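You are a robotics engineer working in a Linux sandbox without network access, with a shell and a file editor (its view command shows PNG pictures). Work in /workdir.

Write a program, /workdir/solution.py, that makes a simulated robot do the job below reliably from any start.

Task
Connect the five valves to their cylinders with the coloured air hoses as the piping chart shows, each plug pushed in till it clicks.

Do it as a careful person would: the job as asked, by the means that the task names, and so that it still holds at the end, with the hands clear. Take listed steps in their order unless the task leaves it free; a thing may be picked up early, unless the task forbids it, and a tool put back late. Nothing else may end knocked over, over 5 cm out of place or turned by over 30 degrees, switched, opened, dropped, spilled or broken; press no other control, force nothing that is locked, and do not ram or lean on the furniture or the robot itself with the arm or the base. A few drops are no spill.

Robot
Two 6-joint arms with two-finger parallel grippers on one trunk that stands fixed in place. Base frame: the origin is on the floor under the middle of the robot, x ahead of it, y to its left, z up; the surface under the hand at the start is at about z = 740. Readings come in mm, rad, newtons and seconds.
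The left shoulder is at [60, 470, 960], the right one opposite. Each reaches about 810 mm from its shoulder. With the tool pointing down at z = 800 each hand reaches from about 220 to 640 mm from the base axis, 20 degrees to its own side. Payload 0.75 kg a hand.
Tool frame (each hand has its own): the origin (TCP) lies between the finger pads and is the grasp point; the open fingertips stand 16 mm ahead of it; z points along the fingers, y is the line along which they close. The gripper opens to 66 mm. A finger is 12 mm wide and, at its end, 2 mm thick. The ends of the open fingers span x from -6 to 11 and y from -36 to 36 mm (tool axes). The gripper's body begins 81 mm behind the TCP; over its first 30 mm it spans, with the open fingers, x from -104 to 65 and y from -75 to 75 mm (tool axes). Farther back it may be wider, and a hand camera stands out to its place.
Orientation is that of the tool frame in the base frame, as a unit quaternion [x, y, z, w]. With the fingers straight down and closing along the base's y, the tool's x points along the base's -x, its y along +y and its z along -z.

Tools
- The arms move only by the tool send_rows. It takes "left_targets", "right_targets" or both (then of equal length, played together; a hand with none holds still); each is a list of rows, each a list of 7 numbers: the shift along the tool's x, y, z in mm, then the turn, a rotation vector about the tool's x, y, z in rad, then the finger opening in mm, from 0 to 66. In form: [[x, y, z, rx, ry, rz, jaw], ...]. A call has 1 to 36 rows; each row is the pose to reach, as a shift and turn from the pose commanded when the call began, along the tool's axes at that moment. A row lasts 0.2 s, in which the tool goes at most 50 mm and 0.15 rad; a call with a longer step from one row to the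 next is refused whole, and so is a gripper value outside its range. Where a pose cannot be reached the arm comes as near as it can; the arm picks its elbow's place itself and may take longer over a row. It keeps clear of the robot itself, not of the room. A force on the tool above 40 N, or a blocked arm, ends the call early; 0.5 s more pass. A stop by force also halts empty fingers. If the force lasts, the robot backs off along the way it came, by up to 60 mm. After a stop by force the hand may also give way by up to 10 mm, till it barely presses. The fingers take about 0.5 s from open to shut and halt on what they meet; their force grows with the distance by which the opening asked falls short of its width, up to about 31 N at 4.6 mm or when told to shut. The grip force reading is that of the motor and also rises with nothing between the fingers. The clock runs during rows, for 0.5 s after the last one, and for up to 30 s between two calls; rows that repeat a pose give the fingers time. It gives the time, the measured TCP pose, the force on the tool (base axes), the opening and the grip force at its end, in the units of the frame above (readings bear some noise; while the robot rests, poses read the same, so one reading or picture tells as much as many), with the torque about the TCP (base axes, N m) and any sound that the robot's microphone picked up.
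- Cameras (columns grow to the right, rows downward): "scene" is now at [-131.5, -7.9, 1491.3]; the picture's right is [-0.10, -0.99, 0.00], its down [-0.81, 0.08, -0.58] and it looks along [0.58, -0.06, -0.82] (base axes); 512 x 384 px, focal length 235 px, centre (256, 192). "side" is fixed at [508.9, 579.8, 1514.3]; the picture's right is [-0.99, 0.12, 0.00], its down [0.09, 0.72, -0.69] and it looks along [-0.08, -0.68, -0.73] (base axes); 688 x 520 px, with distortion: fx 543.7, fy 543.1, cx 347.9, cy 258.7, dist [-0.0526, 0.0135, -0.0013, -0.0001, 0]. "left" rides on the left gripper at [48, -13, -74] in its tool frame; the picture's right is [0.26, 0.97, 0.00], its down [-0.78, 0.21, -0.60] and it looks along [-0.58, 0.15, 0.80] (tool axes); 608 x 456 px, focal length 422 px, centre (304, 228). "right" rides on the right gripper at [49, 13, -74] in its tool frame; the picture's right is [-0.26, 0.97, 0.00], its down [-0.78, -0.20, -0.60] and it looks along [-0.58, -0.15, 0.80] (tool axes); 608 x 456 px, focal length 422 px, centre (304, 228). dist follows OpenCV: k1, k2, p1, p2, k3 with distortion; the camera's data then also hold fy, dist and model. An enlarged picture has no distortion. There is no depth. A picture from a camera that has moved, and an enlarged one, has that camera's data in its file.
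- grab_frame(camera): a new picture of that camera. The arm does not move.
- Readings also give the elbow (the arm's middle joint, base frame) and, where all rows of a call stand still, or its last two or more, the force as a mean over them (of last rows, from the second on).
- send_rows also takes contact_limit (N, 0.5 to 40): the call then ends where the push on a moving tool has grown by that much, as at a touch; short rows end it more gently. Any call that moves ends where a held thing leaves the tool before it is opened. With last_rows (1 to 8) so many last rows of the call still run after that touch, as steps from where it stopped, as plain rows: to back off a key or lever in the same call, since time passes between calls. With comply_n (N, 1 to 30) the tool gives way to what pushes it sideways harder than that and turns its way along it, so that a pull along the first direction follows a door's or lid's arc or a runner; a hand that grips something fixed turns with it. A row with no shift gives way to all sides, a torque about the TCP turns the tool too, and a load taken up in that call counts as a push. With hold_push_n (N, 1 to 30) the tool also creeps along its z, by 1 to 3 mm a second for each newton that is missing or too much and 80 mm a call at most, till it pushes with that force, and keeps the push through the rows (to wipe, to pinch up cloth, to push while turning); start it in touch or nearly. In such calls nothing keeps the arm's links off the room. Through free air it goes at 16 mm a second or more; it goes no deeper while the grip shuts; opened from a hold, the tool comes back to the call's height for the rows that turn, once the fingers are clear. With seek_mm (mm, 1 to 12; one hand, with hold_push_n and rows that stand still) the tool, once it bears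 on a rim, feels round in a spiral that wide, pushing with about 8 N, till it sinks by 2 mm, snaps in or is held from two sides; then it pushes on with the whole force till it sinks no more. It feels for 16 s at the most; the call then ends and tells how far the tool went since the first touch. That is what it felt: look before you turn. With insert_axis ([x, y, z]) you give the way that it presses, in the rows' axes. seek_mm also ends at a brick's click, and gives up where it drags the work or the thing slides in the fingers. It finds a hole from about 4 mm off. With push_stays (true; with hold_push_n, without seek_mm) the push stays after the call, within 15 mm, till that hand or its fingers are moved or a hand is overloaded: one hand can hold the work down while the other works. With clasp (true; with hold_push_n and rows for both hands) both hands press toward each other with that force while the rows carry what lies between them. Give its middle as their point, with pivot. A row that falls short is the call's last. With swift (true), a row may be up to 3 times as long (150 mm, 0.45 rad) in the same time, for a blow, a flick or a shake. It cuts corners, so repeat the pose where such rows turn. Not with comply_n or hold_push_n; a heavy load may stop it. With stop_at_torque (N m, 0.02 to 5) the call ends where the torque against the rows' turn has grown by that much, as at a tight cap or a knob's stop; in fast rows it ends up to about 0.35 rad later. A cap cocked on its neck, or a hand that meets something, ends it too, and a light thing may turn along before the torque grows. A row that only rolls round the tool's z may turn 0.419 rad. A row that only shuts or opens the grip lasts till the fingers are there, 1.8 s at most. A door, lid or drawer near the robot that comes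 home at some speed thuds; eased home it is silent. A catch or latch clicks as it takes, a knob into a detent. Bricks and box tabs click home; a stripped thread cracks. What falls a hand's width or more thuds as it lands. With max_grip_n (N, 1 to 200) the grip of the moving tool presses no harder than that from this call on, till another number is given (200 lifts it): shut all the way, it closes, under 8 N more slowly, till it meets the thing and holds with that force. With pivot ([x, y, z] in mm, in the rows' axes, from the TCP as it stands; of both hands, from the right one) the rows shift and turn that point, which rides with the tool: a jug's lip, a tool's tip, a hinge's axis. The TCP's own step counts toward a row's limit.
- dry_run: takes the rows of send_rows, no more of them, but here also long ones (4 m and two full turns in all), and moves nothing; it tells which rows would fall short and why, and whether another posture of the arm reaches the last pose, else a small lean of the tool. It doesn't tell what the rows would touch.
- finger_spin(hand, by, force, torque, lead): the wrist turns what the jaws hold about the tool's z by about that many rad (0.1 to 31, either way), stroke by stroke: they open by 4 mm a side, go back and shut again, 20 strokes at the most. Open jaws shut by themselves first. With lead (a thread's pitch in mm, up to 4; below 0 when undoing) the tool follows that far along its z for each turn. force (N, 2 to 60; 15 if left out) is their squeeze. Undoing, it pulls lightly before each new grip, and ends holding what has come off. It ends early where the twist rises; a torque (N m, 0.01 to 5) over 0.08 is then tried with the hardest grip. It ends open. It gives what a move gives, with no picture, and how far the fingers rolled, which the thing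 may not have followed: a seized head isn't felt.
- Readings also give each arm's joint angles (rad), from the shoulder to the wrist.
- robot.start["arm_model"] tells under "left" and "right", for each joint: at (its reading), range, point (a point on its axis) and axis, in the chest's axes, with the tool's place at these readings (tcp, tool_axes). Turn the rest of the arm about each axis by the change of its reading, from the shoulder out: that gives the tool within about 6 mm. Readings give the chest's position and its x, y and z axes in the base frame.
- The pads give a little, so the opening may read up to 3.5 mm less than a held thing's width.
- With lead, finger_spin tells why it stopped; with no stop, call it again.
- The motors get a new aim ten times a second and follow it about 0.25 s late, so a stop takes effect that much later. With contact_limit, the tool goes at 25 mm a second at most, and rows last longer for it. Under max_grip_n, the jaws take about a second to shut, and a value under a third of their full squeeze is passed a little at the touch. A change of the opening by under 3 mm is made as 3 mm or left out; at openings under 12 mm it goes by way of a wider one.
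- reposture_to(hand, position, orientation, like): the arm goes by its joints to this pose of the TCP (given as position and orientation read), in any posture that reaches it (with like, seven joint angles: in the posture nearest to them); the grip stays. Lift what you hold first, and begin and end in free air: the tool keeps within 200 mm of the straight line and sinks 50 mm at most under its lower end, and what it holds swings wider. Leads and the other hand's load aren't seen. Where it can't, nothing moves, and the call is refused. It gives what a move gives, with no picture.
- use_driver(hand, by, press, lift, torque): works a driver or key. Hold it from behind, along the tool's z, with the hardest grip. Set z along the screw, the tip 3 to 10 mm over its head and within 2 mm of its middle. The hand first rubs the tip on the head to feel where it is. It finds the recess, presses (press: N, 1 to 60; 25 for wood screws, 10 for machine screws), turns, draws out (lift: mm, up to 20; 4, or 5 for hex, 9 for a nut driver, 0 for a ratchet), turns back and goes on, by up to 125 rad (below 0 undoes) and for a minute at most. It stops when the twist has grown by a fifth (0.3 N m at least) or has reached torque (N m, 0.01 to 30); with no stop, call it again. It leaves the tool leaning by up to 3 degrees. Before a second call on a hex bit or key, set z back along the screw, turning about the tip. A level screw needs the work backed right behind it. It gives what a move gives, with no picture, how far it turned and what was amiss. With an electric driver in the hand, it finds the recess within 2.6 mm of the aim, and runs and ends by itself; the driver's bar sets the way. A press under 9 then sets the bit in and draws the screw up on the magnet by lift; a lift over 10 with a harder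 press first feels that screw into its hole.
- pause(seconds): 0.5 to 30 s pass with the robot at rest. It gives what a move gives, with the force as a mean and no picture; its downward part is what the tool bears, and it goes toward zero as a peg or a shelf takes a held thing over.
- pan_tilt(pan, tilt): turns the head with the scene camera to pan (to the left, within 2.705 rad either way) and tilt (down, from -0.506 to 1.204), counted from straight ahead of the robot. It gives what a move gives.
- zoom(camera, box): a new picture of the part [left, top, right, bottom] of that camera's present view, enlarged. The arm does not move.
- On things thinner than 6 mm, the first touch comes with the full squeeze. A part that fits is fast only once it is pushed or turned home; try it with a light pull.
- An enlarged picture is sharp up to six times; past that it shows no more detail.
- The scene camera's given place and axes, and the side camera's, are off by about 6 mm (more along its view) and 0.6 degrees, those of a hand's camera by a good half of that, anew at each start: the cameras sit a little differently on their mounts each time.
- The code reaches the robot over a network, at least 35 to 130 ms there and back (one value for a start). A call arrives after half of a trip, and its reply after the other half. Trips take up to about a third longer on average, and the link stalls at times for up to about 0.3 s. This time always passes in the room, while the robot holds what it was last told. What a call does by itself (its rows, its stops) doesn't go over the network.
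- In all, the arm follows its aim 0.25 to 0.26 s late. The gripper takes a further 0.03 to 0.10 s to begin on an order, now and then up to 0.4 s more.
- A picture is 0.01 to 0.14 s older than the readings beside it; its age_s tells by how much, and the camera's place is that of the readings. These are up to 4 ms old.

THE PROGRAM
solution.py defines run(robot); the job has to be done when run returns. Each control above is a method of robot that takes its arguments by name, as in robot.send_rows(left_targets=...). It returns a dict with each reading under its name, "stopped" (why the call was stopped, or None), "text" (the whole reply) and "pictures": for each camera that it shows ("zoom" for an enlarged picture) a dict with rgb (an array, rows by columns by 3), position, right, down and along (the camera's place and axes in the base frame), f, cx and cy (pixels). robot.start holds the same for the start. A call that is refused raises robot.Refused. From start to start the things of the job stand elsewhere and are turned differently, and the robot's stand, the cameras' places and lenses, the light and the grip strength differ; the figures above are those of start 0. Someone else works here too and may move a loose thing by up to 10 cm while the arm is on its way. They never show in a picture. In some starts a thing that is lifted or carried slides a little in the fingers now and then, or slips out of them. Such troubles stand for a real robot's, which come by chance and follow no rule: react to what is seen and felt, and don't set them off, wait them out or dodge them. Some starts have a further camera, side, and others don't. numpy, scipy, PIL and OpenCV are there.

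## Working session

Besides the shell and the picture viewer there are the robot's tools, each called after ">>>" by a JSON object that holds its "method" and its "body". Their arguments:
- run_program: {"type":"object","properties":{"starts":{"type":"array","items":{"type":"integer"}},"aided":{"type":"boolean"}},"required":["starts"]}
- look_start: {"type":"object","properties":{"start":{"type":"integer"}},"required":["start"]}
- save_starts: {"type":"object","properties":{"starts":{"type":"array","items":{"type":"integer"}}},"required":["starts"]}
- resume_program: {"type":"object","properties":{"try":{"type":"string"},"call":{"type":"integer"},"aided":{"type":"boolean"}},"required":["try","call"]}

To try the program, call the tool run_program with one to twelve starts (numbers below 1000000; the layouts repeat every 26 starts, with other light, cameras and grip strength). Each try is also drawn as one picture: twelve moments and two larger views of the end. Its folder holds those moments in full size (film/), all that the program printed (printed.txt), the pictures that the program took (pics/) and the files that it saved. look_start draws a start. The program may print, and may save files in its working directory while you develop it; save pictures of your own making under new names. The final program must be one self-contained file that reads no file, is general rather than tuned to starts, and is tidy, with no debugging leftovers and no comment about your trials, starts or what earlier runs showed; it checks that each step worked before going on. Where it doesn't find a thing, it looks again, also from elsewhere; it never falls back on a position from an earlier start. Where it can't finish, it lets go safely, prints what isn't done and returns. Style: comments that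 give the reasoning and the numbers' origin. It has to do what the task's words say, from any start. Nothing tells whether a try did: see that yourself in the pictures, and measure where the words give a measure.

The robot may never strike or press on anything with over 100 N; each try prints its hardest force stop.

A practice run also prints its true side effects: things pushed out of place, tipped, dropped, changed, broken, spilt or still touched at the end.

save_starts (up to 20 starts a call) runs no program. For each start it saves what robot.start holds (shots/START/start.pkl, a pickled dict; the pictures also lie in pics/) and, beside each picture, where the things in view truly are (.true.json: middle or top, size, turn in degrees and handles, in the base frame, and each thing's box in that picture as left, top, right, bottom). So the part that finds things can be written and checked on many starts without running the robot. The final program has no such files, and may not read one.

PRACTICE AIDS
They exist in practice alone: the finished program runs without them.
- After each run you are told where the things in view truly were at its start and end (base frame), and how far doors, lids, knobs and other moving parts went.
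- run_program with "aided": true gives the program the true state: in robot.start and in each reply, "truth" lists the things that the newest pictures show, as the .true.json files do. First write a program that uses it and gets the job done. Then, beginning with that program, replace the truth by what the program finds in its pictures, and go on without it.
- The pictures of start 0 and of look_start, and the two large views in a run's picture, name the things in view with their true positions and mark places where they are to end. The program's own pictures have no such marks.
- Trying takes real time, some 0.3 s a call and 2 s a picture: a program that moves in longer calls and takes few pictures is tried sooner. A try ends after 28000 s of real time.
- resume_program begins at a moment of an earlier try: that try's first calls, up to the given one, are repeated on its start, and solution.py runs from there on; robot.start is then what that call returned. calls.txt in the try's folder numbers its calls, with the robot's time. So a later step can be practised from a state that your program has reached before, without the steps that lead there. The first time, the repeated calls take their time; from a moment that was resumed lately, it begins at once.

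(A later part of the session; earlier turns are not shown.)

>>> {"method": "run_program", "body": {"starts": [156,157,158,159,160,164,166,167,169,170,171,172]}}

```text
start 156: the program ran to its end; ended at 1068 s after 670 calls; force stops 0; side effects: none; picture: runs/036_start156/film.png
truly, at the start (base frame, mm): red air hose middle [429.0, -146.0, 745.0]; red hose plug middle [398.0, 78.0, 748.0], turned -173.0 degrees; red hose plug middle [460.0, -370.0, 748.0], turned -173.0 degrees; blue air hose middle [310.0, 13.0, 745.0]; blue hose plug middle [325.0, 239.0, 748.0], turned -5.0 degrees; blue hose plug middle [298.0, -213.0, 748.0], turned 176.0 degrees; yellow air hose middle [503.0, -91.0, 745.0]; yellow hose plug middle [508.0, 136.0, 748.0], turned 179.0 degrees; yellow hose plug middle [498.0, -317.0, 748.0], turned 178.0 degrees; black air hose middle [366.0, -151.0, 745.0]; black hose plug middle [327.0, 72.0, 748.0], turned -173.0 degrees; black hose plug middle [408.0, -373.0, 748.0], turned -171.0 degrees; green air hose middle [472.0, -29.0, 745.0]; green hose plug middle [460.0, 197.0, 748.0], turned -178.0 degrees; green hose plug middle [482.0, -255.0, 748.0], turned -178.0 degrees
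truly, at the end (base frame, mm): red air hose middle [417.0, 134.0, 761.0]; red hose plug middle [531.0, 54.0, 780.0], turned 76.0 degrees; red hose plug middle [531.0, 205.0, 780.0], turned 89.0 degrees; blue air hose middle [421.0, -90.0, 768.0]; blue hose plug middle [531.0, -195.0, 780.0], turned -88.0 degrees; blue hose plug middle [531.0, 12.0, 780.0], turned -91.0 degrees; yellow air hose middle [416.0, 53.0, 767.0]; yellow hose plug middle [531.0, 135.0, 779.0], turned -89.0 degrees; yellow hose plug middle [531.0, -30.0, 780.0], turned -90.0 degrees; black air hose middle [428.0, -196.0, 768.0]; black hose plug middle [531.0, -325.0, 780.0], turned 88.0 degrees; black hose plug middle [531.0, -72.0, 780.0], turned 91.0 degrees; green air hose middle [417.0, -180.0, 761.0]; green hose plug middle [531.0, -260.0, 780.0], turned -30.0 degrees; green hose plug middle [531.0, -114.0, 780.0], turned -93.0 degrees; red tape gun middle [459.0, 427.0, 769.0], turned 5.0 degrees
seated 10 steps 17 cpu 103 real 1340

start 157: the program ran to its end; ended at 880 s after 606 calls; force stops 0; side effects: none; picture: runs/036_start157/film.png
truly, at the start (base frame, mm): red air hose middle [456.0, 38.0, 745.0]; red hose plug middle [477.0, 263.0, 747.0], turned 174.0 degrees; red hose plug middle [456.0, -189.0, 747.0], turned 4.0 degrees; blue air hose middle [302.0, 13.0, 745.0]; blue hose plug middle [289.0, 239.0, 748.0], turned 3.0 degrees; blue hose plug middle [314.0, -213.0, 748.0], turned -177.0 degrees; yellow air hose middle [487.0, -125.0, 745.0]; yellow hose plug middle [478.0, 101.0, 748.0], turned -178.0 degrees; yellow hose plug middle [497.0, -352.0, 748.0], turned -178.0 degrees; black air hose middle [325.0, -86.0, 745.0]; black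 hose plug middle [320.0, 140.0, 748.0], turned -179.0 degrees; black hose plug middle [330.0, -313.0, 748.0], turned -179.0 degrees; green air hose middle [406.0, -149.0, 745.0]; green hose plug middle [366.0, 74.0, 748.0], turned -172.0 degrees; green hose plug middle [454.0, -371.0, 748.0], turned -166.0 degrees
truly, at the end (base frame, mm): red air hose middle [416.0, 135.0, 764.0]; red hose plug middle [531.0, 205.0, 780.0], turned 92.0 degrees; red hose plug middle [531.0, 54.0, 780.0], turned 90.0 degrees; blue air hose middle [421.0, -90.0, 767.0]; blue hose plug middle [531.0, -195.0, 780.0], turned -87.0 degrees; blue hose plug middle [531.0, 12.0, 780.0], turned -91.0 degrees; yellow air hose middle [418.0, 55.0, 761.0]; yellow hose plug middle [531.0, -30.0, 780.0], turned -90.0 degrees; yellow hose plug middle [531.0, 135.0, 780.0], turned -92.0 degrees; black air hose middle [428.0, -196.0, 766.0]; black hose plug middle [531.0, -325.0, 780.0], turned -91.0 degrees; black hose plug middle [531.0, -72.0, 780.0], turned -92.0 degrees; green air hose middle [416.0, -183.0, 760.0]; green hose plug middle [531.0, -260.0, 780.0], turned 90.0 degrees; green hose plug middle [531.0, -114.0, 780.0], turned 92.0 degrees; red tape gun middle [459.0, 427.0, 769.0], turned 5.0 degrees
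seated 10 steps 12 cpu 58 real 1177

start 158: the program ran to its end; ended at 957 s after 644 calls; force stops 0; side effects: none; picture: runs/036_start158/film.png
truly, at the start (base frame, mm): red air hose middle [424.0, 34.0, 746.0]; red hose plug middle [473.0, 255.0, 748.0], turned 174.0 degrees; red hose plug middle [372.0, -186.0, 747.0], turned -16.0 degrees; blue air hose middle [306.0, -5.0, 745.0]; blue hose plug middle [314.0, 221.0, 748.0], turned -2.0 degrees; blue hose plug middle [298.0, -231.0, 748.0], turned 178.0 degrees; yellow air hose middle [473.0, -128.0, 745.0]; yellow hose plug middle [473.0, 98.0, 748.0], turned 180.0 degrees; yellow hose plug middle [475.0, -355.0, 748.0], turned 180.0 degrees; black air hose middle [336.0, -93.0, 745.0]; black hose plug middle [349.0, 133.0, 748.0], turned 176.0 degrees; black hose plug middle [323.0, -319.0, 748.0], turned 176.0 degrees; green air hose middle [413.0, -23.0, 746.0]; green hose plug middle [352.0, 195.0, 747.0], turned -158.0 degrees; green hose plug middle [448.0, -246.0, 747.0], turned 4.0 degrees
truly, at the end (base frame, mm): red air hose middle [416.0, 125.0, 766.0]; red hose plug middle [531.0, 54.0, 780.0], turned 91.0 degrees; red hose plug middle [531.0, 205.0, 780.0], turned -92.0 degrees; blue air hose middle [420.0, -90.0, 768.0]; blue hose plug middle [530.0, -195.0, 780.0], turned -87.0 degrees; blue hose plug middle [531.0, 12.0, 780.0], turned -89.0 degrees; yellow air hose middle [417.0, 57.0, 762.0]; yellow hose plug middle [531.0, -30.0, 780.0], turned 88.0 degrees; yellow hose plug middle [531.0, 135.0, 780.0], turned 91.0 degrees; black air hose middle [427.0, -197.0, 768.0]; black hose plug middle [531.0, -325.0, 780.0], turned 91.0 degrees; black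 hose plug middle [531.0, -72.0, 780.0], turned 93.0 degrees; green air hose middle [416.0, -181.0, 761.0]; green hose plug middle [530.0, -260.0, 780.0], turned 90.0 degrees; green hose plug middle [531.0, -114.0, 780.0], turned 89.0 degrees; red tape gun middle [459.0, 427.0, 769.0], turned 5.0 degrees
seated 10 steps 12 cpu 56 real 1244

start 159: the program ran to its end; ended at 907 s after 589 calls; force stops 0; side effects: none; picture: runs/036_start159/film.png
truly, at the start (base frame, mm): red air hose middle [419.0, -26.0, 745.0]; red hose plug middle [423.0, 201.0, 748.0], turned 177.0 degrees; red hose plug middle [415.0, -252.0, 748.0], turned -57.0 degrees; blue air hose middle [322.0, -205.0, 745.0]; blue hose plug middle [304.0, 21.0, 748.0], turned 5.0 degrees; blue hose plug middle [341.0, -431.0, 748.0], turned -176.0 degrees; yellow air hose middle [493.0, 5.0, 745.0]; yellow hose plug middle [507.0, 231.0, 748.0], turned 174.0 degrees; yellow hose plug middle [481.0, -222.0, 748.0], turned 176.0 degrees; black air hose middle [394.0, -125.0, 746.0]; black hose plug middle [343.0, 95.0, 747.0], turned -166.0 degrees; black hose plug middle [449.0, -345.0, 748.0], turned 7.0 degrees; green air hose middle [464.0, -158.0, 750.0]; green hose plug middle [544.0, 45.0, 793.0], turned 29.0 degrees; green hose plug middle [400.0, -374.0, 747.0], turned 167.0 degrees; piping chart middle [756.0, -173.0, 940.0], turned -88.0 degrees
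truly, at the end (base frame, mm): red air hose middle [416.0, 84.0, 762.0]; red hose plug middle [531.0, 4.0, 780.0], turned 89.0 degrees; red hose plug middle [531.0, 155.0, 780.0], turned 91.0 degrees; blue air hose middle [421.0, -139.0, 764.0]; blue hose plug middle [531.0, -245.0, 780.0], turned 91.0 degrees; blue hose plug middle [531.0, -38.0, 780.0], turned -116.0 degrees; yellow air hose middle [416.0, 6.0, 767.0]; yellow hose plug middle [531.0, -80.0, 780.0], turned -87.0 degrees; yellow hose plug middle [531.0, 85.0, 780.0], turned -90.0 degrees; black air hose middle [429.0, -245.0, 761.0]; black hose plug middle [531.0, -375.0, 780.0], turned 88.0 degrees; black hose plug middle [531.0, -122.0, 780.0], turned 92.0 degrees; green air hose middle [417.0, -229.0, 761.0]; green hose plug middle [531.0, -310.0, 780.0], turned 88.0 degrees; green hose plug middle [531.0, -164.0, 780.0], turned -92.0 degrees; red tape gun middle [459.0, 377.0, 769.0], turned 5.0 degrees
seated 10 steps 13 cpu 79 real 1191

start 160: the program ran to its end; ended at 1034 s after 732 calls; force stops 0; side effects: none; picture: runs/036_start160/film.png
truly, at the start (base frame, mm): red air hose middle [431.0, -139.0, 745.0]; red hose plug middle [451.0, 87.0, 748.0], turned 2.0 degrees; red hose plug middle [405.0, -363.0, 748.0], turned -10.0 degrees; blue air hose middle [261.0, -84.0, 745.0]; blue hose plug middle [258.0, 143.0, 748.0], turned 1.0 degrees; blue hose plug middle [263.0, -310.0, 748.0], turned -180.0 degrees; yellow air hose middle [388.0, -5.0, 745.0]; yellow hose plug middle [376.0, 221.0, 748.0], turned -175.0 degrees; yellow hose plug middle [377.0, -230.0, 748.0], turned 168.0 degrees; black air hose middle [302.0, -82.0, 745.0]; black hose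 plug middle [300.0, 144.0, 748.0], turned -180.0 degrees; black hose plug middle [304.0, -309.0, 748.0], turned -180.0 degrees; green air hose middle [357.0, -84.0, 745.0]; green hose plug middle [347.0, 143.0, 748.0], turned -178.0 degrees; green hose plug middle [366.0, -310.0, 748.0], turned -178.0 degrees
truly, at the end (base frame, mm): red air hose middle [367.0, 133.0, 761.0]; red hose plug middle [481.0, 54.0, 780.0], turned -89.0 degrees; red hose plug middle [481.0, 205.0, 780.0], turned 95.0 degrees; blue air hose middle [371.0, -88.0, 769.0]; blue hose plug middle [481.0, -195.0, 780.0], turned 89.0 degrees; blue hose plug middle [481.0, 12.0, 780.0], turned 90.0 degrees; yellow air hose middle [367.0, 56.0, 762.0]; yellow hose plug middle [481.0, -30.0, 780.0], turned 75.0 degrees; yellow hose plug middle [481.0, 135.0, 780.0], turned 92.0 degrees; black air hose middle [378.0, -196.0, 767.0]; black hose plug middle [481.0, -325.0, 780.0], turned -91.0 degrees; black hose plug middle [481.0, -72.0, 780.0], turned -91.0 degrees; green air hose middle [367.0, -180.0, 761.0]; green hose plug middle [482.0, -260.0, 780.0], turned 89.0 degrees; green hose plug middle [481.0, -113.0, 780.0], turned 90.0 degrees; red tape gun middle [408.0, 427.0, 769.0], turned 5.0 degrees
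seated 10 steps 15 cpu 71 real 1340

start 164: the program ran to its end; ended at 1089 s after 742 calls; force stops 0; side effects: none; picture: runs/036_start164/film.png
truly, at the start (base frame, mm): red air hose middle [419.0, -170.0, 745.0]; red hose plug middle [373.0, 52.0, 748.0], turned -169.0 degrees; red hose plug middle [464.0, -392.0, 748.0], turned -169.0 degrees; blue air hose middle [255.0, -90.0, 745.0]; blue hose plug middle [256.0, 137.0, 748.0], turned 0.0 degrees; blue hose plug middle [254.0, -316.0, 748.0], turned 179.0 degrees; yellow air hose middle [464.0, -43.0, 745.0]; yellow hose plug middle [465.0, 184.0, 748.0], turned 179.0 degrees; yellow hose plug middle [463.0, -269.0, 748.0], turned 179.0 degrees; black air hose middle [346.0, -178.0, 747.0]; black hose plug middle [280.0, 38.0, 747.0], turned 15.0 degrees; black hose plug middle [408.0, -396.0, 747.0], turned -164.0 degrees; green air hose middle [355.0, -94.0, 745.0]; green hose plug middle [324.0, 127.0, 748.0], turned -161.0 degrees; green hose plug middle [317.0, -312.0, 748.0], turned -20.0 degrees
truly, at the end (base frame, mm): red air hose middle [366.0, 135.0, 762.0]; red hose plug middle [481.0, 54.0, 780.0], turned 91.0 degrees; red hose plug middle [481.0, 205.0, 780.0], turned 90.0 degrees; blue air hose middle [371.0, -89.0, 766.0]; blue hose plug middle [481.0, -195.0, 780.0], turned -88.0 degrees; blue hose plug middle [481.0, 12.0, 780.0], turned -90.0 degrees; yellow air hose middle [367.0, 57.0, 761.0]; yellow hose plug middle [481.0, -30.0, 780.0], turned 90.0 degrees; yellow hose plug middle [481.0, 135.0, 780.0], turned 92.0 degrees; black air hose middle [380.0, -195.0, 760.0]; black hose plug middle [481.0, -325.0, 780.0], turned -88.0 degrees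; black hose plug middle [481.0, -72.0, 780.0], turned -91.0 degrees; green air hose middle [366.0, -182.0, 761.0]; green hose plug middle [481.0, -260.0, 780.0], turned 89.0 degrees; green hose plug middle [481.0, -114.0, 780.0], turned 91.0 degrees; red tape gun middle [409.0, 427.0, 769.0], turned 5.0 degrees
seated 10 steps 15 cpu 82 real 1399

start 166: the program ran to its end; ended at 859 s after 583 calls; force stops 1, the hardest at 40 N; side effects: none; picture: runs/036_start166/film.png
truly, at the start (base frame, mm): red air hose middle [425.0, -57.0, 745.0]; red hose plug middle [421.0, 169.0, 748.0], turned -180.0 degrees; red hose plug middle [430.0, -284.0, 748.0], turned -179.0 degrees; blue air hose middle [321.0, 34.0, 745.0]; blue hose plug middle [337.0, 260.0, 748.0], turned -4.0 degrees; blue hose plug middle [304.0, -192.0, 748.0], turned 175.0 degrees; yellow air hose middle [506.0, 61.0, 745.0]; yellow hose plug middle [507.0, 287.0, 748.0], turned 179.0 degrees; yellow hose plug middle [505.0, -166.0, 748.0], turned 179.0 degrees; black air hose middle [340.0, -190.0, 745.0]; black hose plug middle [342.0, 37.0, 748.0], turned 179.0 degrees; black hose plug middle [338.0, -416.0, 748.0], turned 179.0 degrees; green air hose middle [376.0, -101.0, 745.0]; green hose plug middle [366.0, 125.0, 748.0], turned -178.0 degrees; green hose plug middle [385.0, -327.0, 748.0], turned -178.0 degrees
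truly, at the end (base frame, mm): red air hose middle [415.0, 132.0, 763.0]; red hose plug middle [530.0, 54.0, 780.0], turned 89.0 degrees; red hose plug middle [531.0, 205.0, 780.0], turned 90.0 degrees; blue air hose middle [420.0, -94.0, 770.0]; blue hose plug middle [531.0, -195.0, 780.0], turned 105.0 degrees; blue hose plug middle [531.0, 12.0, 780.0], turned 87.0 degrees; yellow air hose middle [417.0, 54.0, 761.0]; yellow hose plug middle [531.0, 135.0, 780.0], turned -90.0 degrees; yellow hose plug middle [531.0, -30.0, 780.0], turned -90.0 degrees; black air hose middle [428.0, -195.0, 768.0]; black hose plug middle [531.0, -325.0, 780.0], turned 89.0 degrees; black hose plug middle [531.0, -72.0, 780.0], turned 103.0 degrees; green air hose middle [416.0, -182.0, 761.0]; green hose plug middle [531.0, -260.0, 780.0], turned 89.0 degrees; green hose plug middle [531.0, -114.0, 780.0], turned 98.0 degrees; red tape gun middle [459.0, 427.0, 769.0], turned 5.0 degrees
seated 10 steps 13 cpu 61 real 1115

start 167: the program ran to its end; ended at 1036 s after 738 calls; force stops 0; side effects: none; picture: runs/036_start167/film.png
truly, at the start (base frame, mm): red air hose middle [440.0, -194.0, 745.0]; red hose plug middle [415.0, 31.0, 748.0], turned 6.0 degrees; red hose plug middle [478.0, -418.0, 748.0], turned -168.0 degrees; blue air hose middle [295.0, -136.0, 745.0]; blue hose plug middle [302.0, 90.0, 748.0], turned -1.0 degrees; blue hose plug middle [289.0, -363.0, 748.0], turned 178.0 degrees; yellow air hose middle [471.0, -128.0, 746.0]; yellow hose plug middle [498.0, 96.0, 747.0], turned 175.0 degrees; yellow hose plug middle [429.0, -351.0, 748.0], turned -23.0 degrees; black air hose middle [325.0, -5.0, 745.0]; black hose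 plug middle [328.0, 221.0, 748.0], turned 179.0 degrees; black hose plug middle [323.0, -232.0, 748.0], turned 179.0 degrees; green air hose middle [387.0, -117.0, 745.0]; green hose plug middle [363.0, 108.0, 748.0], turned -177.0 degrees; green hose plug middle [407.0, -343.0, 748.0], turned -177.0 degrees; red tape gun middle [459.0, 427.0, 769.0], turned 5.0 degrees
truly, at the end (base frame, mm): red air hose middle [416.0, 127.0, 766.0]; red hose plug middle [531.0, 54.0, 780.0], turned -92.0 degrees; red hose plug middle [531.0, 205.0, 780.0], turned -90.0 degrees; blue air hose middle [421.0, -90.0, 765.0]; blue hose plug middle [531.0, -195.0, 780.0], turned -87.0 degrees; blue hose plug middle [531.0, 12.0, 780.0], turned -91.0 degrees; yellow air hose middle [418.0, 56.0, 760.0]; yellow hose plug middle [531.0, 135.0, 780.0], turned -88.0 degrees; yellow hose plug middle [531.0, -30.0, 780.0], turned -91.0 degrees; black air hose middle [428.0, -196.0, 768.0]; black hose plug middle [531.0, -325.0, 780.0], turned -88.0 degrees; black hose plug middle [531.0, -72.0, 780.0], turned -91.0 degrees; green air hose middle [417.0, -182.0, 761.0]; green hose plug middle [531.0, -260.0, 780.0], turned -89.0 degrees; green hose plug middle [531.0, -114.0, 780.0], turned -92.0 degrees; red tape gun middle [459.0, 427.0, 769.0], turned 5.0 degrees
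seated 10 steps 14 cpu 72 real 1370

start 169: the program ran to its end; ended at 1093 s after 738 calls; force stops 4, the hardest at 53 N; side effects: none; picture: runs/036_start169/film.png
truly, at the start (base frame, mm): red air hose middle [472.0, -160.0, 745.0]; red hose plug middle [425.0, 62.0, 748.0], turned 14.0 degrees; red hose plug middle [518.0, -382.0, 748.0], turned -171.0 degrees; blue air hose middle [288.0, 1.0, 745.0]; blue hose plug middle [296.0, 228.0, 748.0], turned -2.0 degrees; blue hose plug middle [279.0, -225.0, 748.0], turned 177.0 degrees; yellow air hose middle [469.0, -51.0, 746.0]; yellow hose plug middle [447.0, 175.0, 747.0], turned -174.0 degrees; yellow hose plug middle [482.0, -276.0, 748.0], turned -9.0 degrees; black air hose middle [333.0, -118.0, 745.0]; black hose plug middle [351.0, 108.0, 748.0], turned 175.0 degrees; black hose plug middle [315.0, -344.0, 748.0], turned 175.0 degrees; green air hose middle [401.0, -30.0, 745.0]; green hose plug middle [404.0, 196.0, 748.0], turned 179.0 degrees; green hose plug middle [398.0, -257.0, 748.0], turned 179.0 degrees
truly, at the end (base frame, mm): red air hose middle [416.0, 134.0, 764.0]; red hose plug middle [531.0, 54.0, 780.0], turned -89.0 degrees; red hose plug middle [531.0, 205.0, 780.0], turned -75.0 degrees; blue air hose middle [421.0, -89.0, 765.0]; blue hose plug middle [531.0, -195.0, 780.0], turned 89.0 degrees; blue hose plug middle [531.0, 12.0, 780.0], turned 98.0 degrees; yellow air hose middle [418.0, 58.0, 761.0]; yellow hose plug middle [531.0, -30.0, 780.0], turned 85.0 degrees; yellow hose plug middle [531.0, 135.0, 780.0], turned 90.0 degrees; black air hose middle [428.0, -206.0, 762.0]; black hose plug middle [528.0, -325.0, 780.0], turned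 84.0 degrees; black hose plug middle [529.0, -73.0, 780.0], turned 93.0 degrees; green air hose middle [416.0, -183.0, 764.0]; green hose plug middle [531.0, -260.0, 780.0], turned -88.0 degrees; green hose plug middle [531.0, -114.0, 780.0], turned -92.0 degrees; red tape gun middle [459.0, 427.0, 769.0], turned 5.0 degrees
seated 10 steps 18 cpu 82 real 1407

start 170: the program ran to its end; ended at 1005 s after 670 calls; force stops 0; side effects: none; picture: runs/036_start170/film.png
truly, at the start (base frame, mm): red air hose middle [414.0, -60.0, 747.0]; red hose plug middle [413.0, 167.0, 747.0], turned 2.0 degrees; red hose plug middle [394.0, -284.0, 754.0], turned 164.0 degrees; blue air hose middle [322.0, 0.0, 745.0]; blue hose plug middle [331.0, 226.0, 748.0], turned -2.0 degrees; blue hose plug middle [312.0, -226.0, 748.0], turned 177.0 degrees; yellow air hose middle [507.0, -32.0, 745.0]; yellow hose plug middle [515.0, 195.0, 748.0], turned 178.0 degrees; yellow hose plug middle [498.0, -258.0, 748.0], turned -1.0 degrees; black air hose middle [462.0, -162.0, 748.0]; black hose plug middle [529.0, 51.0, 747.0], turned -8.0 degrees; black hose plug middle [344.0, -353.0, 749.0], turned 145.0 degrees; green air hose middle [403.0, -155.0, 745.0]; green hose plug middle [363.0, 67.0, 748.0], turned -174.0 degrees; green hose plug middle [452.0, -376.0, 748.0], turned -170.0 degrees
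truly, at the end (base frame, mm): red air hose middle [416.0, 135.0, 763.0]; red hose plug middle [531.0, 54.0, 780.0], turned 89.0 degrees; red hose plug middle [531.0, 205.0, 780.0], turned 88.0 degrees; blue air hose middle [422.0, -90.0, 763.0]; blue hose plug middle [531.0, -195.0, 780.0], turned -89.0 degrees; blue hose plug middle [531.0, 12.0, 780.0], turned -92.0 degrees; yellow air hose middle [418.0, 55.0, 761.0]; yellow hose plug middle [531.0, 135.0, 780.0], turned 87.0 degrees; yellow hose plug middle [531.0, -30.0, 780.0], turned 91.0 degrees; black air hose middle [429.0, -198.0, 763.0]; black hose plug middle [530.0, -325.0, 780.0], turned -91.0 degrees; black hose plug middle [531.0, -72.0, 780.0], turned -89.0 degrees; green air hose middle [416.0, -182.0, 766.0]; green hose plug middle [531.0, -260.0, 780.0], turned -88.0 degrees; green hose plug middle [531.0, -114.0, 780.0], turned -92.0 degrees; red tape gun middle [459.0, 427.0, 769.0], turned 5.0 degrees
seated 10 steps 14 cpu 67 real 1308

start 171: the program ran to its end; ended at 967 s after 667 calls; force stops 0; side effects: none; picture: runs/036_start171/film.png
truly, at the start (base frame, mm): red air hose middle [423.0, 61.0, 745.0]; red hose plug middle [409.0, 288.0, 748.0], turned 4.0 degrees; red hose plug middle [435.0, -165.0, 748.0], turned -177.0 degrees; blue air hose middle [305.0, 32.0, 745.0]; blue hose plug middle [315.0, 258.0, 748.0], turned -2.0 degrees; blue hose plug middle [295.0, -195.0, 748.0], turned 177.0 degrees; yellow air hose middle [457.0, -41.0, 744.0]; yellow hose plug middle [507.0, 177.0, 748.0], turned 159.0 degrees; yellow hose plug middle [441.0, -266.0, 748.0], turned 178.0 degrees; black air hose middle [332.0, -117.0, 745.0]; black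 hose plug middle [347.0, 109.0, 748.0], turned 176.0 degrees; black hose plug middle [318.0, -343.0, 748.0], turned 176.0 degrees; green air hose middle [459.0, 87.0, 747.0]; green hose plug middle [426.0, 311.0, 747.0], turned -172.0 degrees; green hose plug middle [503.0, -136.0, 747.0], turned 13.0 degrees
truly, at the end (base frame, mm): red air hose middle [416.0, 134.0, 760.0]; red hose plug middle [531.0, 54.0, 780.0], turned -87.0 degrees; red hose plug middle [531.0, 205.0, 780.0], turned 98.0 degrees; blue air hose middle [420.0, -88.0, 769.0]; blue hose plug middle [531.0, -195.0, 780.0], turned 88.0 degrees; blue hose plug middle [531.0, 12.0, 780.0], turned 94.0 degrees; yellow air hose middle [417.0, 57.0, 762.0]; yellow hose plug middle [531.0, -30.0, 780.0], turned 88.0 degrees; yellow hose plug middle [531.0, 135.0, 780.0], turned 90.0 degrees; black air hose middle [428.0, -196.0, 767.0]; black hose plug middle [531.0, -325.0, 780.0], turned -89.0 degrees; black hose plug middle [531.0, -72.0, 780.0], turned -91.0 degrees; green air hose middle [416.0, -183.0, 761.0]; green hose plug middle [531.0, -260.0, 780.0], turned 90.0 degrees; green hose plug middle [531.0, -114.0, 780.0], turned 90.0 degrees; red tape gun middle [459.0, 427.0, 769.0], turned 5.0 degrees
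seated 10 steps 13 cpu 58 real 1242

start 172: the program ran to its end; ended at 1050 s after 696 calls; force stops 0; side effects: none; picture: runs/036_start172/film.png
truly, at the start (base frame, mm): red air hose middle [454.0, -60.0, 745.0]; red hose plug middle [457.0, 166.0, 748.0], turned 179.0 degrees; red hose plug middle [452.0, -287.0, 748.0], turned 179.0 degrees; blue air hose middle [248.0, -163.0, 745.0]; blue hose plug middle [234.0, 63.0, 748.0], turned 4.0 degrees; blue hose plug middle [262.0, -389.0, 748.0], turned -177.0 degrees; yellow air hose middle [422.0, -141.0, 745.0]; yellow hose plug middle [401.0, 85.0, 748.0], turned -175.0 degrees; yellow hose plug middle [443.0, -366.0, 748.0], turned -175.0 degrees; black air hose middle [296.0, -94.0, 745.0]; black hose plug middle [290.0, 132.0, 748.0], turned -179.0 degrees; black hose plug middle [300.0, -321.0, 748.0], turned -179.0 degrees; green air hose middle [335.0, -150.0, 745.0]; green hose plug middle [328.0, 76.0, 748.0], turned -179.0 degrees; green hose plug middle [342.0, -377.0, 748.0], turned -179.0 degrees
truly, at the end (base frame, mm): red air hose middle [367.0, 83.0, 762.0]; red hose plug middle [481.0, 4.0, 780.0], turned 91.0 degrees; red hose plug middle [481.0, 155.0, 780.0], turned 90.0 degrees; blue air hose middle [370.0, -139.0, 769.0]; blue hose plug middle [481.0, -245.0, 780.0], turned -87.0 degrees; blue hose plug middle [481.0, -38.0, 780.0], turned -89.0 degrees; yellow air hose middle [367.0, 8.0, 765.0]; yellow hose plug middle [481.0, -80.0, 780.0], turned 83.0 degrees; yellow hose plug middle [481.0, 85.0, 780.0], turned 91.0 degrees; black air hose middle [378.0, -245.0, 768.0]; black hose plug middle [481.0, -375.0, 780.0], turned 91.0 degrees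; black hose plug middle [481.0, -122.0, 780.0], turned 92.0 degrees; green air hose middle [366.0, -234.0, 761.0]; green hose plug middle [481.0, -164.0, 780.0], turned 89.0 degrees; green hose plug middle [481.0, -310.0, 780.0], turned 92.0 degrees; red tape gun middle [409.0, 377.0, 769.0], turned 5.0 degrees
seated 10 steps 14 cpu 84 real 1345
```

```bash
cd /workdir && ./sum.sh runs/036_start169 | grep -v '^$' | cut -c1-260 | head -60; ls runs/036_start169 | head -30; wc -l src/p*.py
```

```text
== runs/036_start169
31 L yellow C [-93 203] 96 l20 r0 cr 0.00 c82 LAY [-115 283] 96 
58 L yellow C [-118 285] 99 l40 r0 cr 0.00 c-32 PLUG far [-150 340] x + OK
129 L yellow L2 [-184 333] 78 l40 r0 cr 0.00 c-200 PLUG + OK
171 L red A [-114 90] 103 l0 r0 cr 0.00 c129 LAY [-115 130] 53 
192 R red A [-31 -282] -56 l40 r18 cr 0.00 c72 LAY [-76 -215] -56 
219 R red A [-74 -221] -51 l20 r0 cr 0.00 c63 LAY [-109 -179] -51 
241 R black D [-222 -320] -90 l40 r0 cr 0.00 c215 PLUG far [-150 -382] !DROP at [-186 -461 111] <heard: thud> !staged slip
265 R black D [-185 -498] -88 l40 r0 cr 0.00 c74 PLUG far [-150 -382] + OK
316 R black LIFT [-166 -379] -74 l40 r0 cr 0.00 c-194 PLUG + OK
357 R blue B [-260 -197] -90 l40 r0 cr 0.00 c283 PLUG far [-150 -298] + OK
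407 R blue L3 [-169 -296] -75 l40 r0 cr 0.00 c-200 PLUG + OK
  PIN right green [-136 -52 -31] yaw 93 pitch 0 lean 0 roll 0 BARE cost  !something is in the way of a finger
484 R green E [-147 -230] -87 l20 r0 cr 1.00 c403 LAY [-167 -270] -87  STOP STOP STOP
513 R green L4 [-169 -269] -87 l40 r0 cr 0.00 c260 STOP !stopped in row 11 (right hand): the force on 
521 R green E [-169 -269] -90 l20 r0 cr 0.75 c140 LAY [-219 -309] -90 
544 R green E [-221 -316] -94 l40 r0 cr 0.00 c72 PLUG far [-150 -424] + OK
595 R green L4 [-172 -414] -76 l40 r0 cr 0.00 c-200 PLUG + OK
638 L red A [-124 206] 87 l40 r-12 cr 0.00 c219 PLUG far [-130 354] + OK
694 L red L1 [-207 406] 84 l40 r12 cr 0.00 c-181 PLUG + OK
calls.txt
d0007_survey.jpg
d0011_cal.jpg
d0013_cal.jpg
d0015_cal.jpg
d0017_cal.jpg
d0021_cal.jpg
d0023_cal.jpg
d0025_cal.jpg
d0027_cal.jpg
d0031_survey.jpg
d0033_spot.jpg
d0035_spot.jpg
d0058_survey.jpg
d0060_spot.jpg
d0062_spot.jpg
d0074_took.jpg
d0084_align.jpg
d0089_align.jpg
d0092_align.jpg
d0102_align.jpg
d0107_align.jpg
d0110_align.jpg
d0129_survey.jpg
d0131_spot.jpg
d0133_spot.jpg
d0142_took.jpg
d0144_align.jpg
d0149_align.jpg
d0152_align.jpg
   166 src/p1_geometry.py
   197 src/p2_vision.py
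   257 src/p3_models.py
   261 src/p4_scene.py
   269 src/p5_hand.py
   265 src/p6_plan.py
   749 src/p7_job.py
  2164 total
```

```bash
cd /workdir && cat src/p1_geometry.py src/p2_vision.py
```

```text
import collections
import contextlib
import itertools

import cv2
import numpy as np
from scipy.optimize import least_squares
from scipy.sparse.csgraph import dijkstra
from scipy.spatial import KDTree
from scipy.spatial.distance import cdist
from scipy.spatial.transform import Rotation

X, Y, Z = np.eye(3)
DEG = np.pi / 180


# ---------------------------------------------------------------- geometry

def unit(v):
    v = np.asarray(v, float)
    return v / (np.linalg.norm(v) + 1e-12)


def wrap(angle):
    return (angle + np.pi) % (2 * np.pi) - np.pi


def spin(axis, angle):
    """Rotation matrix about a unit axis."""
    x, y, z = axis
    c, s = np.cos(angle), np.sin(angle)
    k = 1 - c
    return np.array([[c + x * x * k, x * y * k - z * s, x * z * k + y * s],
                     [x * y * k + z * s, c + y * y * k, y * z * k - x * s],
                     [x * z * k - y * s, y * z * k + x * s, c + z * z * k]])


def nearest_rotation(M):
    u, _, v = np.linalg.svd(M)
    return u @ v


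def angle_about(axis, u, v):
    """The turn about an axis that takes u toward v."""
    x, y, z = axis
    across = np.array([y * u[2] - z * u[1], z * u[0] - x * u[2], x * u[1] - y * u[0]])
    return np.arctan2(across @ v, u @ v - (axis @ u) * (axis @ v))


def frame(R=np.eye(3), p=(0, 0, 0)):
    T = np.eye(4)
    T[:3, :3], T[:3, 3] = R, p
    return T


def inverse(T):
    return frame(T[:3, :3].T, -T[:3, :3].T @ T[:3, 3])


def apply(T, points):
    return np.asarray(points, float) @ T[:3, :3].T + T[:3, 3]


def nudge(x):
    """The frame for six numbers: a shift and a rotation vector."""
    return frame(spin(unit(x[3:6]), np.linalg.norm(x[3:6])), x[:3])


def numbers(T):
    """The reverse of nudge."""
    return np.r_[T[:3, 3], Rotation.from_matrix(T[:3, :3]).as_rotvec()]


def shifted(T, by):
    return frame(T[:3, :3], T[:3, 3] + by)


def between(A, B, share):
    """The pose part of the way from A to B: straight, and turning evenly."""
    return A @ nudge(share * numbers(inverse(A) @ B))


def bearing(way):
    return np.arctan2(way[1], way[0])


def heading(T):
    return bearing(T[:3, 0])


def spread(shift, turn):
    """Covariance of a nudge from standard deviations in mm and degrees."""
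    return np.diag(np.r_[np.broadcast_to(shift, 3), np.broadcast_to(turn, 3) * DEG] ** 2)


class Arm:
    """Kinematics of one arm as its motors see it, in the base frame."""

    JOINTS = [0, 1, 3, 4, 5, 6]  # the readings hold a seventh angle that never moves

    def __init__(self, start, side):
        model = start['arm_model'][side]
        chest = frame(np.array(start['chest axes'], float).T, start['chest position'])
        pick = lambda name: np.array(model[name], float)[self.JOINTS]
        self.at, self.range = pick('at'), pick('range')
        self.points = apply(chest, pick('point'))
        self.axes = np.array([unit(chest[:3, :3] @ a) for a in pick('axis')])
        self.tool = chest @ frame(nearest_rotation(np.array(model['tool_axes']).T), model['tcp'])
        self.wrist = apply(inverse(self.tool), self.points[4])

    def chain(self, q):
        """The tool's pose, and a point and the direction of each joint's axis."""
        R, t, points, axes = np.eye(3), np.zeros(3), [], []
        for axis, point, angle in zip(self.axes, self.points, q - self.at):
            points.append(R @ point + t)
            axes.append(R @ axis)
            turn = spin(axis, angle)
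            t, R = t + R @ (point - turn @ point), R @ turn
        return frame(R, t) @ self.tool, np.array(points), np.array(axes)

    def pose(self, q):
        return self.chain(q)[0]

    def jacobian(self, q, at):
        """Shift of a point on the tool (rows 0-2) and turn (rows 3-5) per radian of each joint."""
        _, points, axes = self.chain(q)
        return np.vstack([np.cross(axes, at - points).T, axes.T])

    def load(self, q):
        """Gravity's torque on each joint in N m, for rough masses at elbow, wrist and gripper."""
        T, points, axes = self.chain(q)
        weights = ((2, points[2], 7.), (3, points[4], 7.), (6, apply(T, [-10, 0, -120]), 8.))
        torque = np.zeros(6)
        for carriers, place, newtons in weights:
            torque[:carriers] += (np.cross(place - points, -newtons * Z) * axes).sum(1)[:carriers]
        return torque / 1000

    def angles(self, T):
        """Joint angles for a tool pose, elbow up and wrist bent down; None beyond the arm's length."""
        a, at = self.axes, self.at
        shoulder, elbow, wrist = self.points[[1, 2, 4]]
        goal = apply(T, self.wrist) - shoulder
        upper, fore = elbow - shoulder, wrist - elbow
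        bend = (goal @ goal - upper @ upper - fore @ fore) / (2 * np.sqrt((upper @ upper) * (fore @ fore)))
        if abs(bend) > 1:
            return None
        d = np.zeros(6)
        d[0] = angle_about(a[0], wrist - shoulder, goal)
        bent = angle_about(a[2], upper, fore)
        d[2] = np.sign(bent) * np.arccos(bend) - bent
        R0, R2 = spin(a[0], d[0]), spin(a[2], d[2])
        d[1] = angle_about(a[1], upper + R2 @ fore, R0.T @ goal)
        rest = (R0 @ spin(a[1], d[1]) @ R2).T @ T[:3, :3] @ self.tool[:3, :3].T
        along = rest @ a[5]
        tip, tipped = np.arccos(np.clip(a[3] @ along, -1, 1)), angle_about(a[4], a[3], a[5])
        d[4] = max(wrap(at[4] + k * tip - tipped) for k in (1, -1)) - at[4]
        R4 = spin(a[4], d[4])
        d[3] = angle_about(a[3], R4 @ a[5], along)
        d[5] = angle_about(a[5], a[4], (spin(a[3], d[3]) @ R4).T @ rest @ a[4])
        return wrap(at + d)

    def room(self, q):
        """Radians to the nearest joint limit, or to the straight wrist at which the arm sticks."""
        if q is None:
            return -1.
        return min((q - self.range[:, 0]).min(), (self.range[:, 1] - q).min(), q[4] - .2)


# ---------------------------------------------------------------- fitting edge models to pictures

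# Weights of red, green and blue that rise across an edge; ANY takes a change of any kind.
BRIGHT = np.ones(3) / 3
BRASS = np.array([.5, .5, -1])
PAPER = np.array([2.3, .3, -1.6])  # warm white on bluish grey
GREENISH = np.array([-1., 2, -1])
ANY = np.zeros(3)


def sample(image, uv):
    """Values at pixel coordinates in which the first pixel spans 0 to 1."""
    grid = (np.asarray(uv, np.float32) - .5).reshape(-1, uv.shape[-2] if uv.ndim > 2 else 1, 2)
    values = cv2.remap(image, grid[..., 0], grid[..., 1], cv2.INTER_LINEAR, borderMode=cv2.BORDER_REPLICATE)
    return values.reshape(uv.shape[:-1] + image.shape[2:])


class View:
    """A picture with its lens, and a mask of what the robot's own parts hide."""

    def __init__(self, picture):
        self.rgb = cv2.GaussianBlur(np.asarray(picture['rgb'], np.float32)[..., :3], (0, 0), .7)
        self.f = float(picture['f'])
        self.centre = np.array([picture['cx'], picture['cy']], float)
        self.size = np.array(self.rgb.shape[1::-1])
        axes = np.array([picture['right'], picture['down'], picture['along']], float).T
        self.pose = frame(nearest_rotation(axes), picture['position'])
        self.hidden = np.zeros(self.rgb.shape[:2], np.uint8)

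    def pixels(self, points):
        return self.centre + self.f * points[..., :2] / np.maximum(points[..., 2:], 1.)

    def margin(self, uv):
        return np.minimum(uv, self.size - uv).min(-1)

    def outline(self, points, image, value, grow=0):
        """Paints the convex hull of points (camera frame), grown by some pixels."""
        hull = cv2.convexHull(np.clip(16 * (self.pixels(points) - .5), -1e5, 1e5).astype(np.int32))
        cv2.fillConvexPoly(image, hull, value, shift=4)
        if grow:
            cv2.polylines(image, [hull], True, value, 2 * grow, shift=4)

    def hide(self, points, grow):
        self.outline(points, self.hidden, 255, grow)


class Edges:
    """Points on the edges of a model.

    Each has a tangent, a side toward which the weighted colour rises, the model's accuracy
    there (mm) and the least step that counts (as a share of the brightness).
    """

    def __init__(self):
        self.rows = []

    def add(self, points, tangents, sides, weights, accuracy, least):
        n = len(points)
        self.rows.append(np.c_[points, np.broadcast_to(tangents, (n, 3)), np.broadcast_to(sides, (n, 3)),
                               np.tile([*weights, accuracy, least], (n, 1))])

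    def line(self, a, b, side, *rest, pitch=2.5):
        a, b = np.array(a, float), np.array(b, float)
        n = max(2, int(np.linalg.norm(b - a) / pitch))
        self.add(a + np.outer((np.arange(n) + .5) / n, b - a), unit(b - a), side, *rest)

    def table(self):
        return np.vstack(self.rows)


POINT, TANGENT, SIDE, WEIGHTS = (np.s_[:, i:i + 3] for i in (0, 3, 6, 9))
ACCURACY, LEAST = np.s_[:, 12], np.s_[:, 13]


def project_edges(view, edges, T):
    """The edges in sight, with their pixels, their normals and the pixels per mm."""
    points = apply(T, edges[POINT])
    uv = view.pixels(points)
    tangent, side = (view.pixels(points + .1 * edges[k] @ T[:3, :3].T) - uv for k in (TANGENT, SIDE))
    normal = tangent[:, ::-1] * [1, -1]
    normal *= (np.sign((normal * side).sum(1)) / (np.linalg.norm(normal, axis=1) + 1e-9))[:, None]
    seen = (points[:, 2] > 25) & (view.margin(uv) > 4) & (sample(view.hidden, uv) == 0)
    return edges[seen], uv[seen], normal[seen], view.f / points[seen, 2]


def rise(steps, weights):
    """The weighted size of colour steps."""
    if weights.ndim == 1:
        return steps @ weights if weights.any() else np.sqrt(np.einsum('...i,...i', steps, steps)) / 1.7
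    return np.where(weights.any(-1), (steps * weights).sum(-1), np.linalg.norm(steps, axis=-1) / 1.7)


def find_edges(view, edges, uv, normal, reach):
    """How far along its normal each edge shows in the picture, and whether it shows at all."""
    half = int(np.ceil(2 * reach)) + 6
    t = np.arange(-half, half + 1) * .5
    line = uv[:, None] + t[:, None] * normal[:, None]
    profile = sum(sample(view.rgb, line + k * normal[:, None, ::-1] * [1, -1]) for k in (-1, 0, 1)) / 3
    mean = (profile[:, :-2] + profile[:, 1:-1] + profile[:, 2:]) / 3
    ahead, behind, t = mean[:, 4:], mean[:, :-4], t[3:-3]
    # The peak is taken on the plain step: dividing by the brightness would drag it to the dark side.
    step = rise(ahead - behind, edges[WEIGHTS][:, None])
    strength = (step / ((ahead + behind).mean(-1) / 2 + 10) / edges[LEAST][:, None])[:, 1:-1]
    peak = (step[:, 1:-1] >= step[:, :-2]) & (step[:, 1:-1] > step[:, 2:]) & (strength > 1)
    score = peak * (np.minimum(strength, 4) * np.exp(-(t[1:-1] / (reach + .5)) ** 2) + 1e-4 * strength)
    k, rows = score.argmax(1) + 1, np.arange(len(edges))
    a, b, c = step[rows, k - 1], step[rows, k], step[rows, k + 1]
    return t[k] + .25 * (a - c) / np.minimum(a - 2 * b + c, -1e-6), score.max(1) > 0


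class Fit:
    """Lays an edge model on pictures of one camera.

    `pose(x)` takes the model to the camera's frame, x has the covariance `prior` about zero,
    and `model(eye)` gives the edges as seen from a point. The search narrows through `reaches`
    (pixels). `info` is what the pictures alone tell about x, `share` the part of the edges met.
    """

    def __init__(self, views, model, pose, prior, reaches, x=None):
        self.x = np.zeros(len(prior)) if x is None else np.array(x, float)
        self.info, self.met = 0 * prior, np.zeros(0, bool)
        self.firmness = np.linalg.inv(prior)
        probes = np.diag(np.sqrt(np.diag(prior)) * 1e-3)
        for reach in reaches:
            T = pose(self.x)
            edges, near = model(inverse(T)[:3, 3]), [pose(self.x + e) for e in probes]
            rows = [self.measure(view, edges, T, near, reach) for view in views]
            miss, found, noise, slopes = (np.concatenate(column) for column in zip(*rows))
            if len(miss) < 4:
                self.met = np.zeros(len(miss), bool)
                break
            self.solve(miss, found, noise, slopes / np.diag(probes), reach)
        self.pose = pose(self.x)
        self.cov = np.linalg.inv(self.info + self.firmness)
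        self.count = int(self.met.sum())
        self.share = self.count / max(len(self.met), 1)

    @staticmethod
    def measure(view, edges, T, near, reach):
        edges, uv, normal, scale = project_edges(view, edges, T)
        if not len(edges):
            return np.zeros(0), np.zeros(0, bool), np.zeros(0), np.zeros((0, len(near)))
        miss, found = find_edges(view, edges, uv, normal, reach)
        slopes = [((view.pixels(apply(N, edges[POINT])) - uv) * normal).sum(1) for N in near]
        return miss, found, np.hypot(edges[ACCURACY] * scale, .25), np.array(slopes).T

    def solve(self, miss, found, noise, J, reach):
        """Weighted least squares that trusts far misses less and less."""
        step = np.zeros(len(self.x))
        for slack in reach / np.array([2, 4, 8, 8]):
            doubt = ((J @ step - miss) / np.maximum(1.5 * noise, slack)) ** 2
            # Neighbouring points err together, so four of them count as one.
            weight = found / (1 + doubt) ** 2 / np.maximum(noise, slack / 2) ** 2 / 4
            self.info = J.T @ (weight[:, None] * J)
            step = np.linalg.solve(self.info + self.firmness, J.T @ (weight * miss) - self.firmness @ self.x)
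        self.x = self.x + step
        self.met = found & (abs(J @ step - miss) < 2.5 * noise)


class Matcher:
    """Scores a model's edges at every shift of the picture, up to a reach in pixels."""

    def __init__(self, view, reach, stride=1):
        self.view, self.reach, self.stride, self.maps = view, reach, stride, {}
        smooth = cv2.GaussianBlur(view.rgb, (0, 0), .6 + stride / 2)
        scale = 4 * (view.hidden == 0) / (smooth.mean(-1) + 10)
        self.slopes = [g * np.float32(scale[..., None]) for g in np.gradient(smooth, axis=(1, 0))]
        steps = np.arange(-reach, reach + 1, stride)
        self.shifts = np.stack(np.meshgrid(steps, steps), -1)

    def response(self, weights, least, direction):
        """How well each pixel shows an edge of one kind whose normal points in one of 24 directions."""
        key = weights, least, direction
        if key not in self.maps:
            (du, dv), c, s = self.slopes, float(np.cos(direction * np.pi / 12)), float(np.sin(direction * np.pi / 12))
            along, across = (rise(g, np.float32(weights)) for g in (c * du + s * dv, c * dv - s * du))
            # Strong edges count a little more, which centres the match on them.
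            strength = np.maximum(along - 1.5 * abs(across), 0) / float(least)
            self.maps[key] = np.pad(strength / (strength + 1), self.reach)
        return self.maps[key]

    def scores(self, edges, T):
        edges, uv, normal, _ = project_edges(self.view, edges, T)
        total, span = np.zeros(self.shifts.shape[:2], np.float32), 2 * self.reach + 1
        directions = np.round(np.arctan2(normal[:, 1], normal[:, 0]) * 12 / np.pi).astype(int) % 24
        for (u, v), weights, least, direction in zip(uv.astype(int).tolist(), edges[WEIGHTS].tolist(),
                                                     edges[LEAST].tolist(), directions.tolist()):
            response = self.response(tuple(weights), least, direction if any(weights) else direction % 12)
            total += response[v:v + span:self.stride, u:u + span:self.stride]
        return total / max(len(edges), 20)

    def best(self, edges, T):
        """The best score and its shift."""
        scores = self.scores(edges, T)
        return scores.max(), self.shifts.reshape(-1, 2)[scores.argmax()]
```

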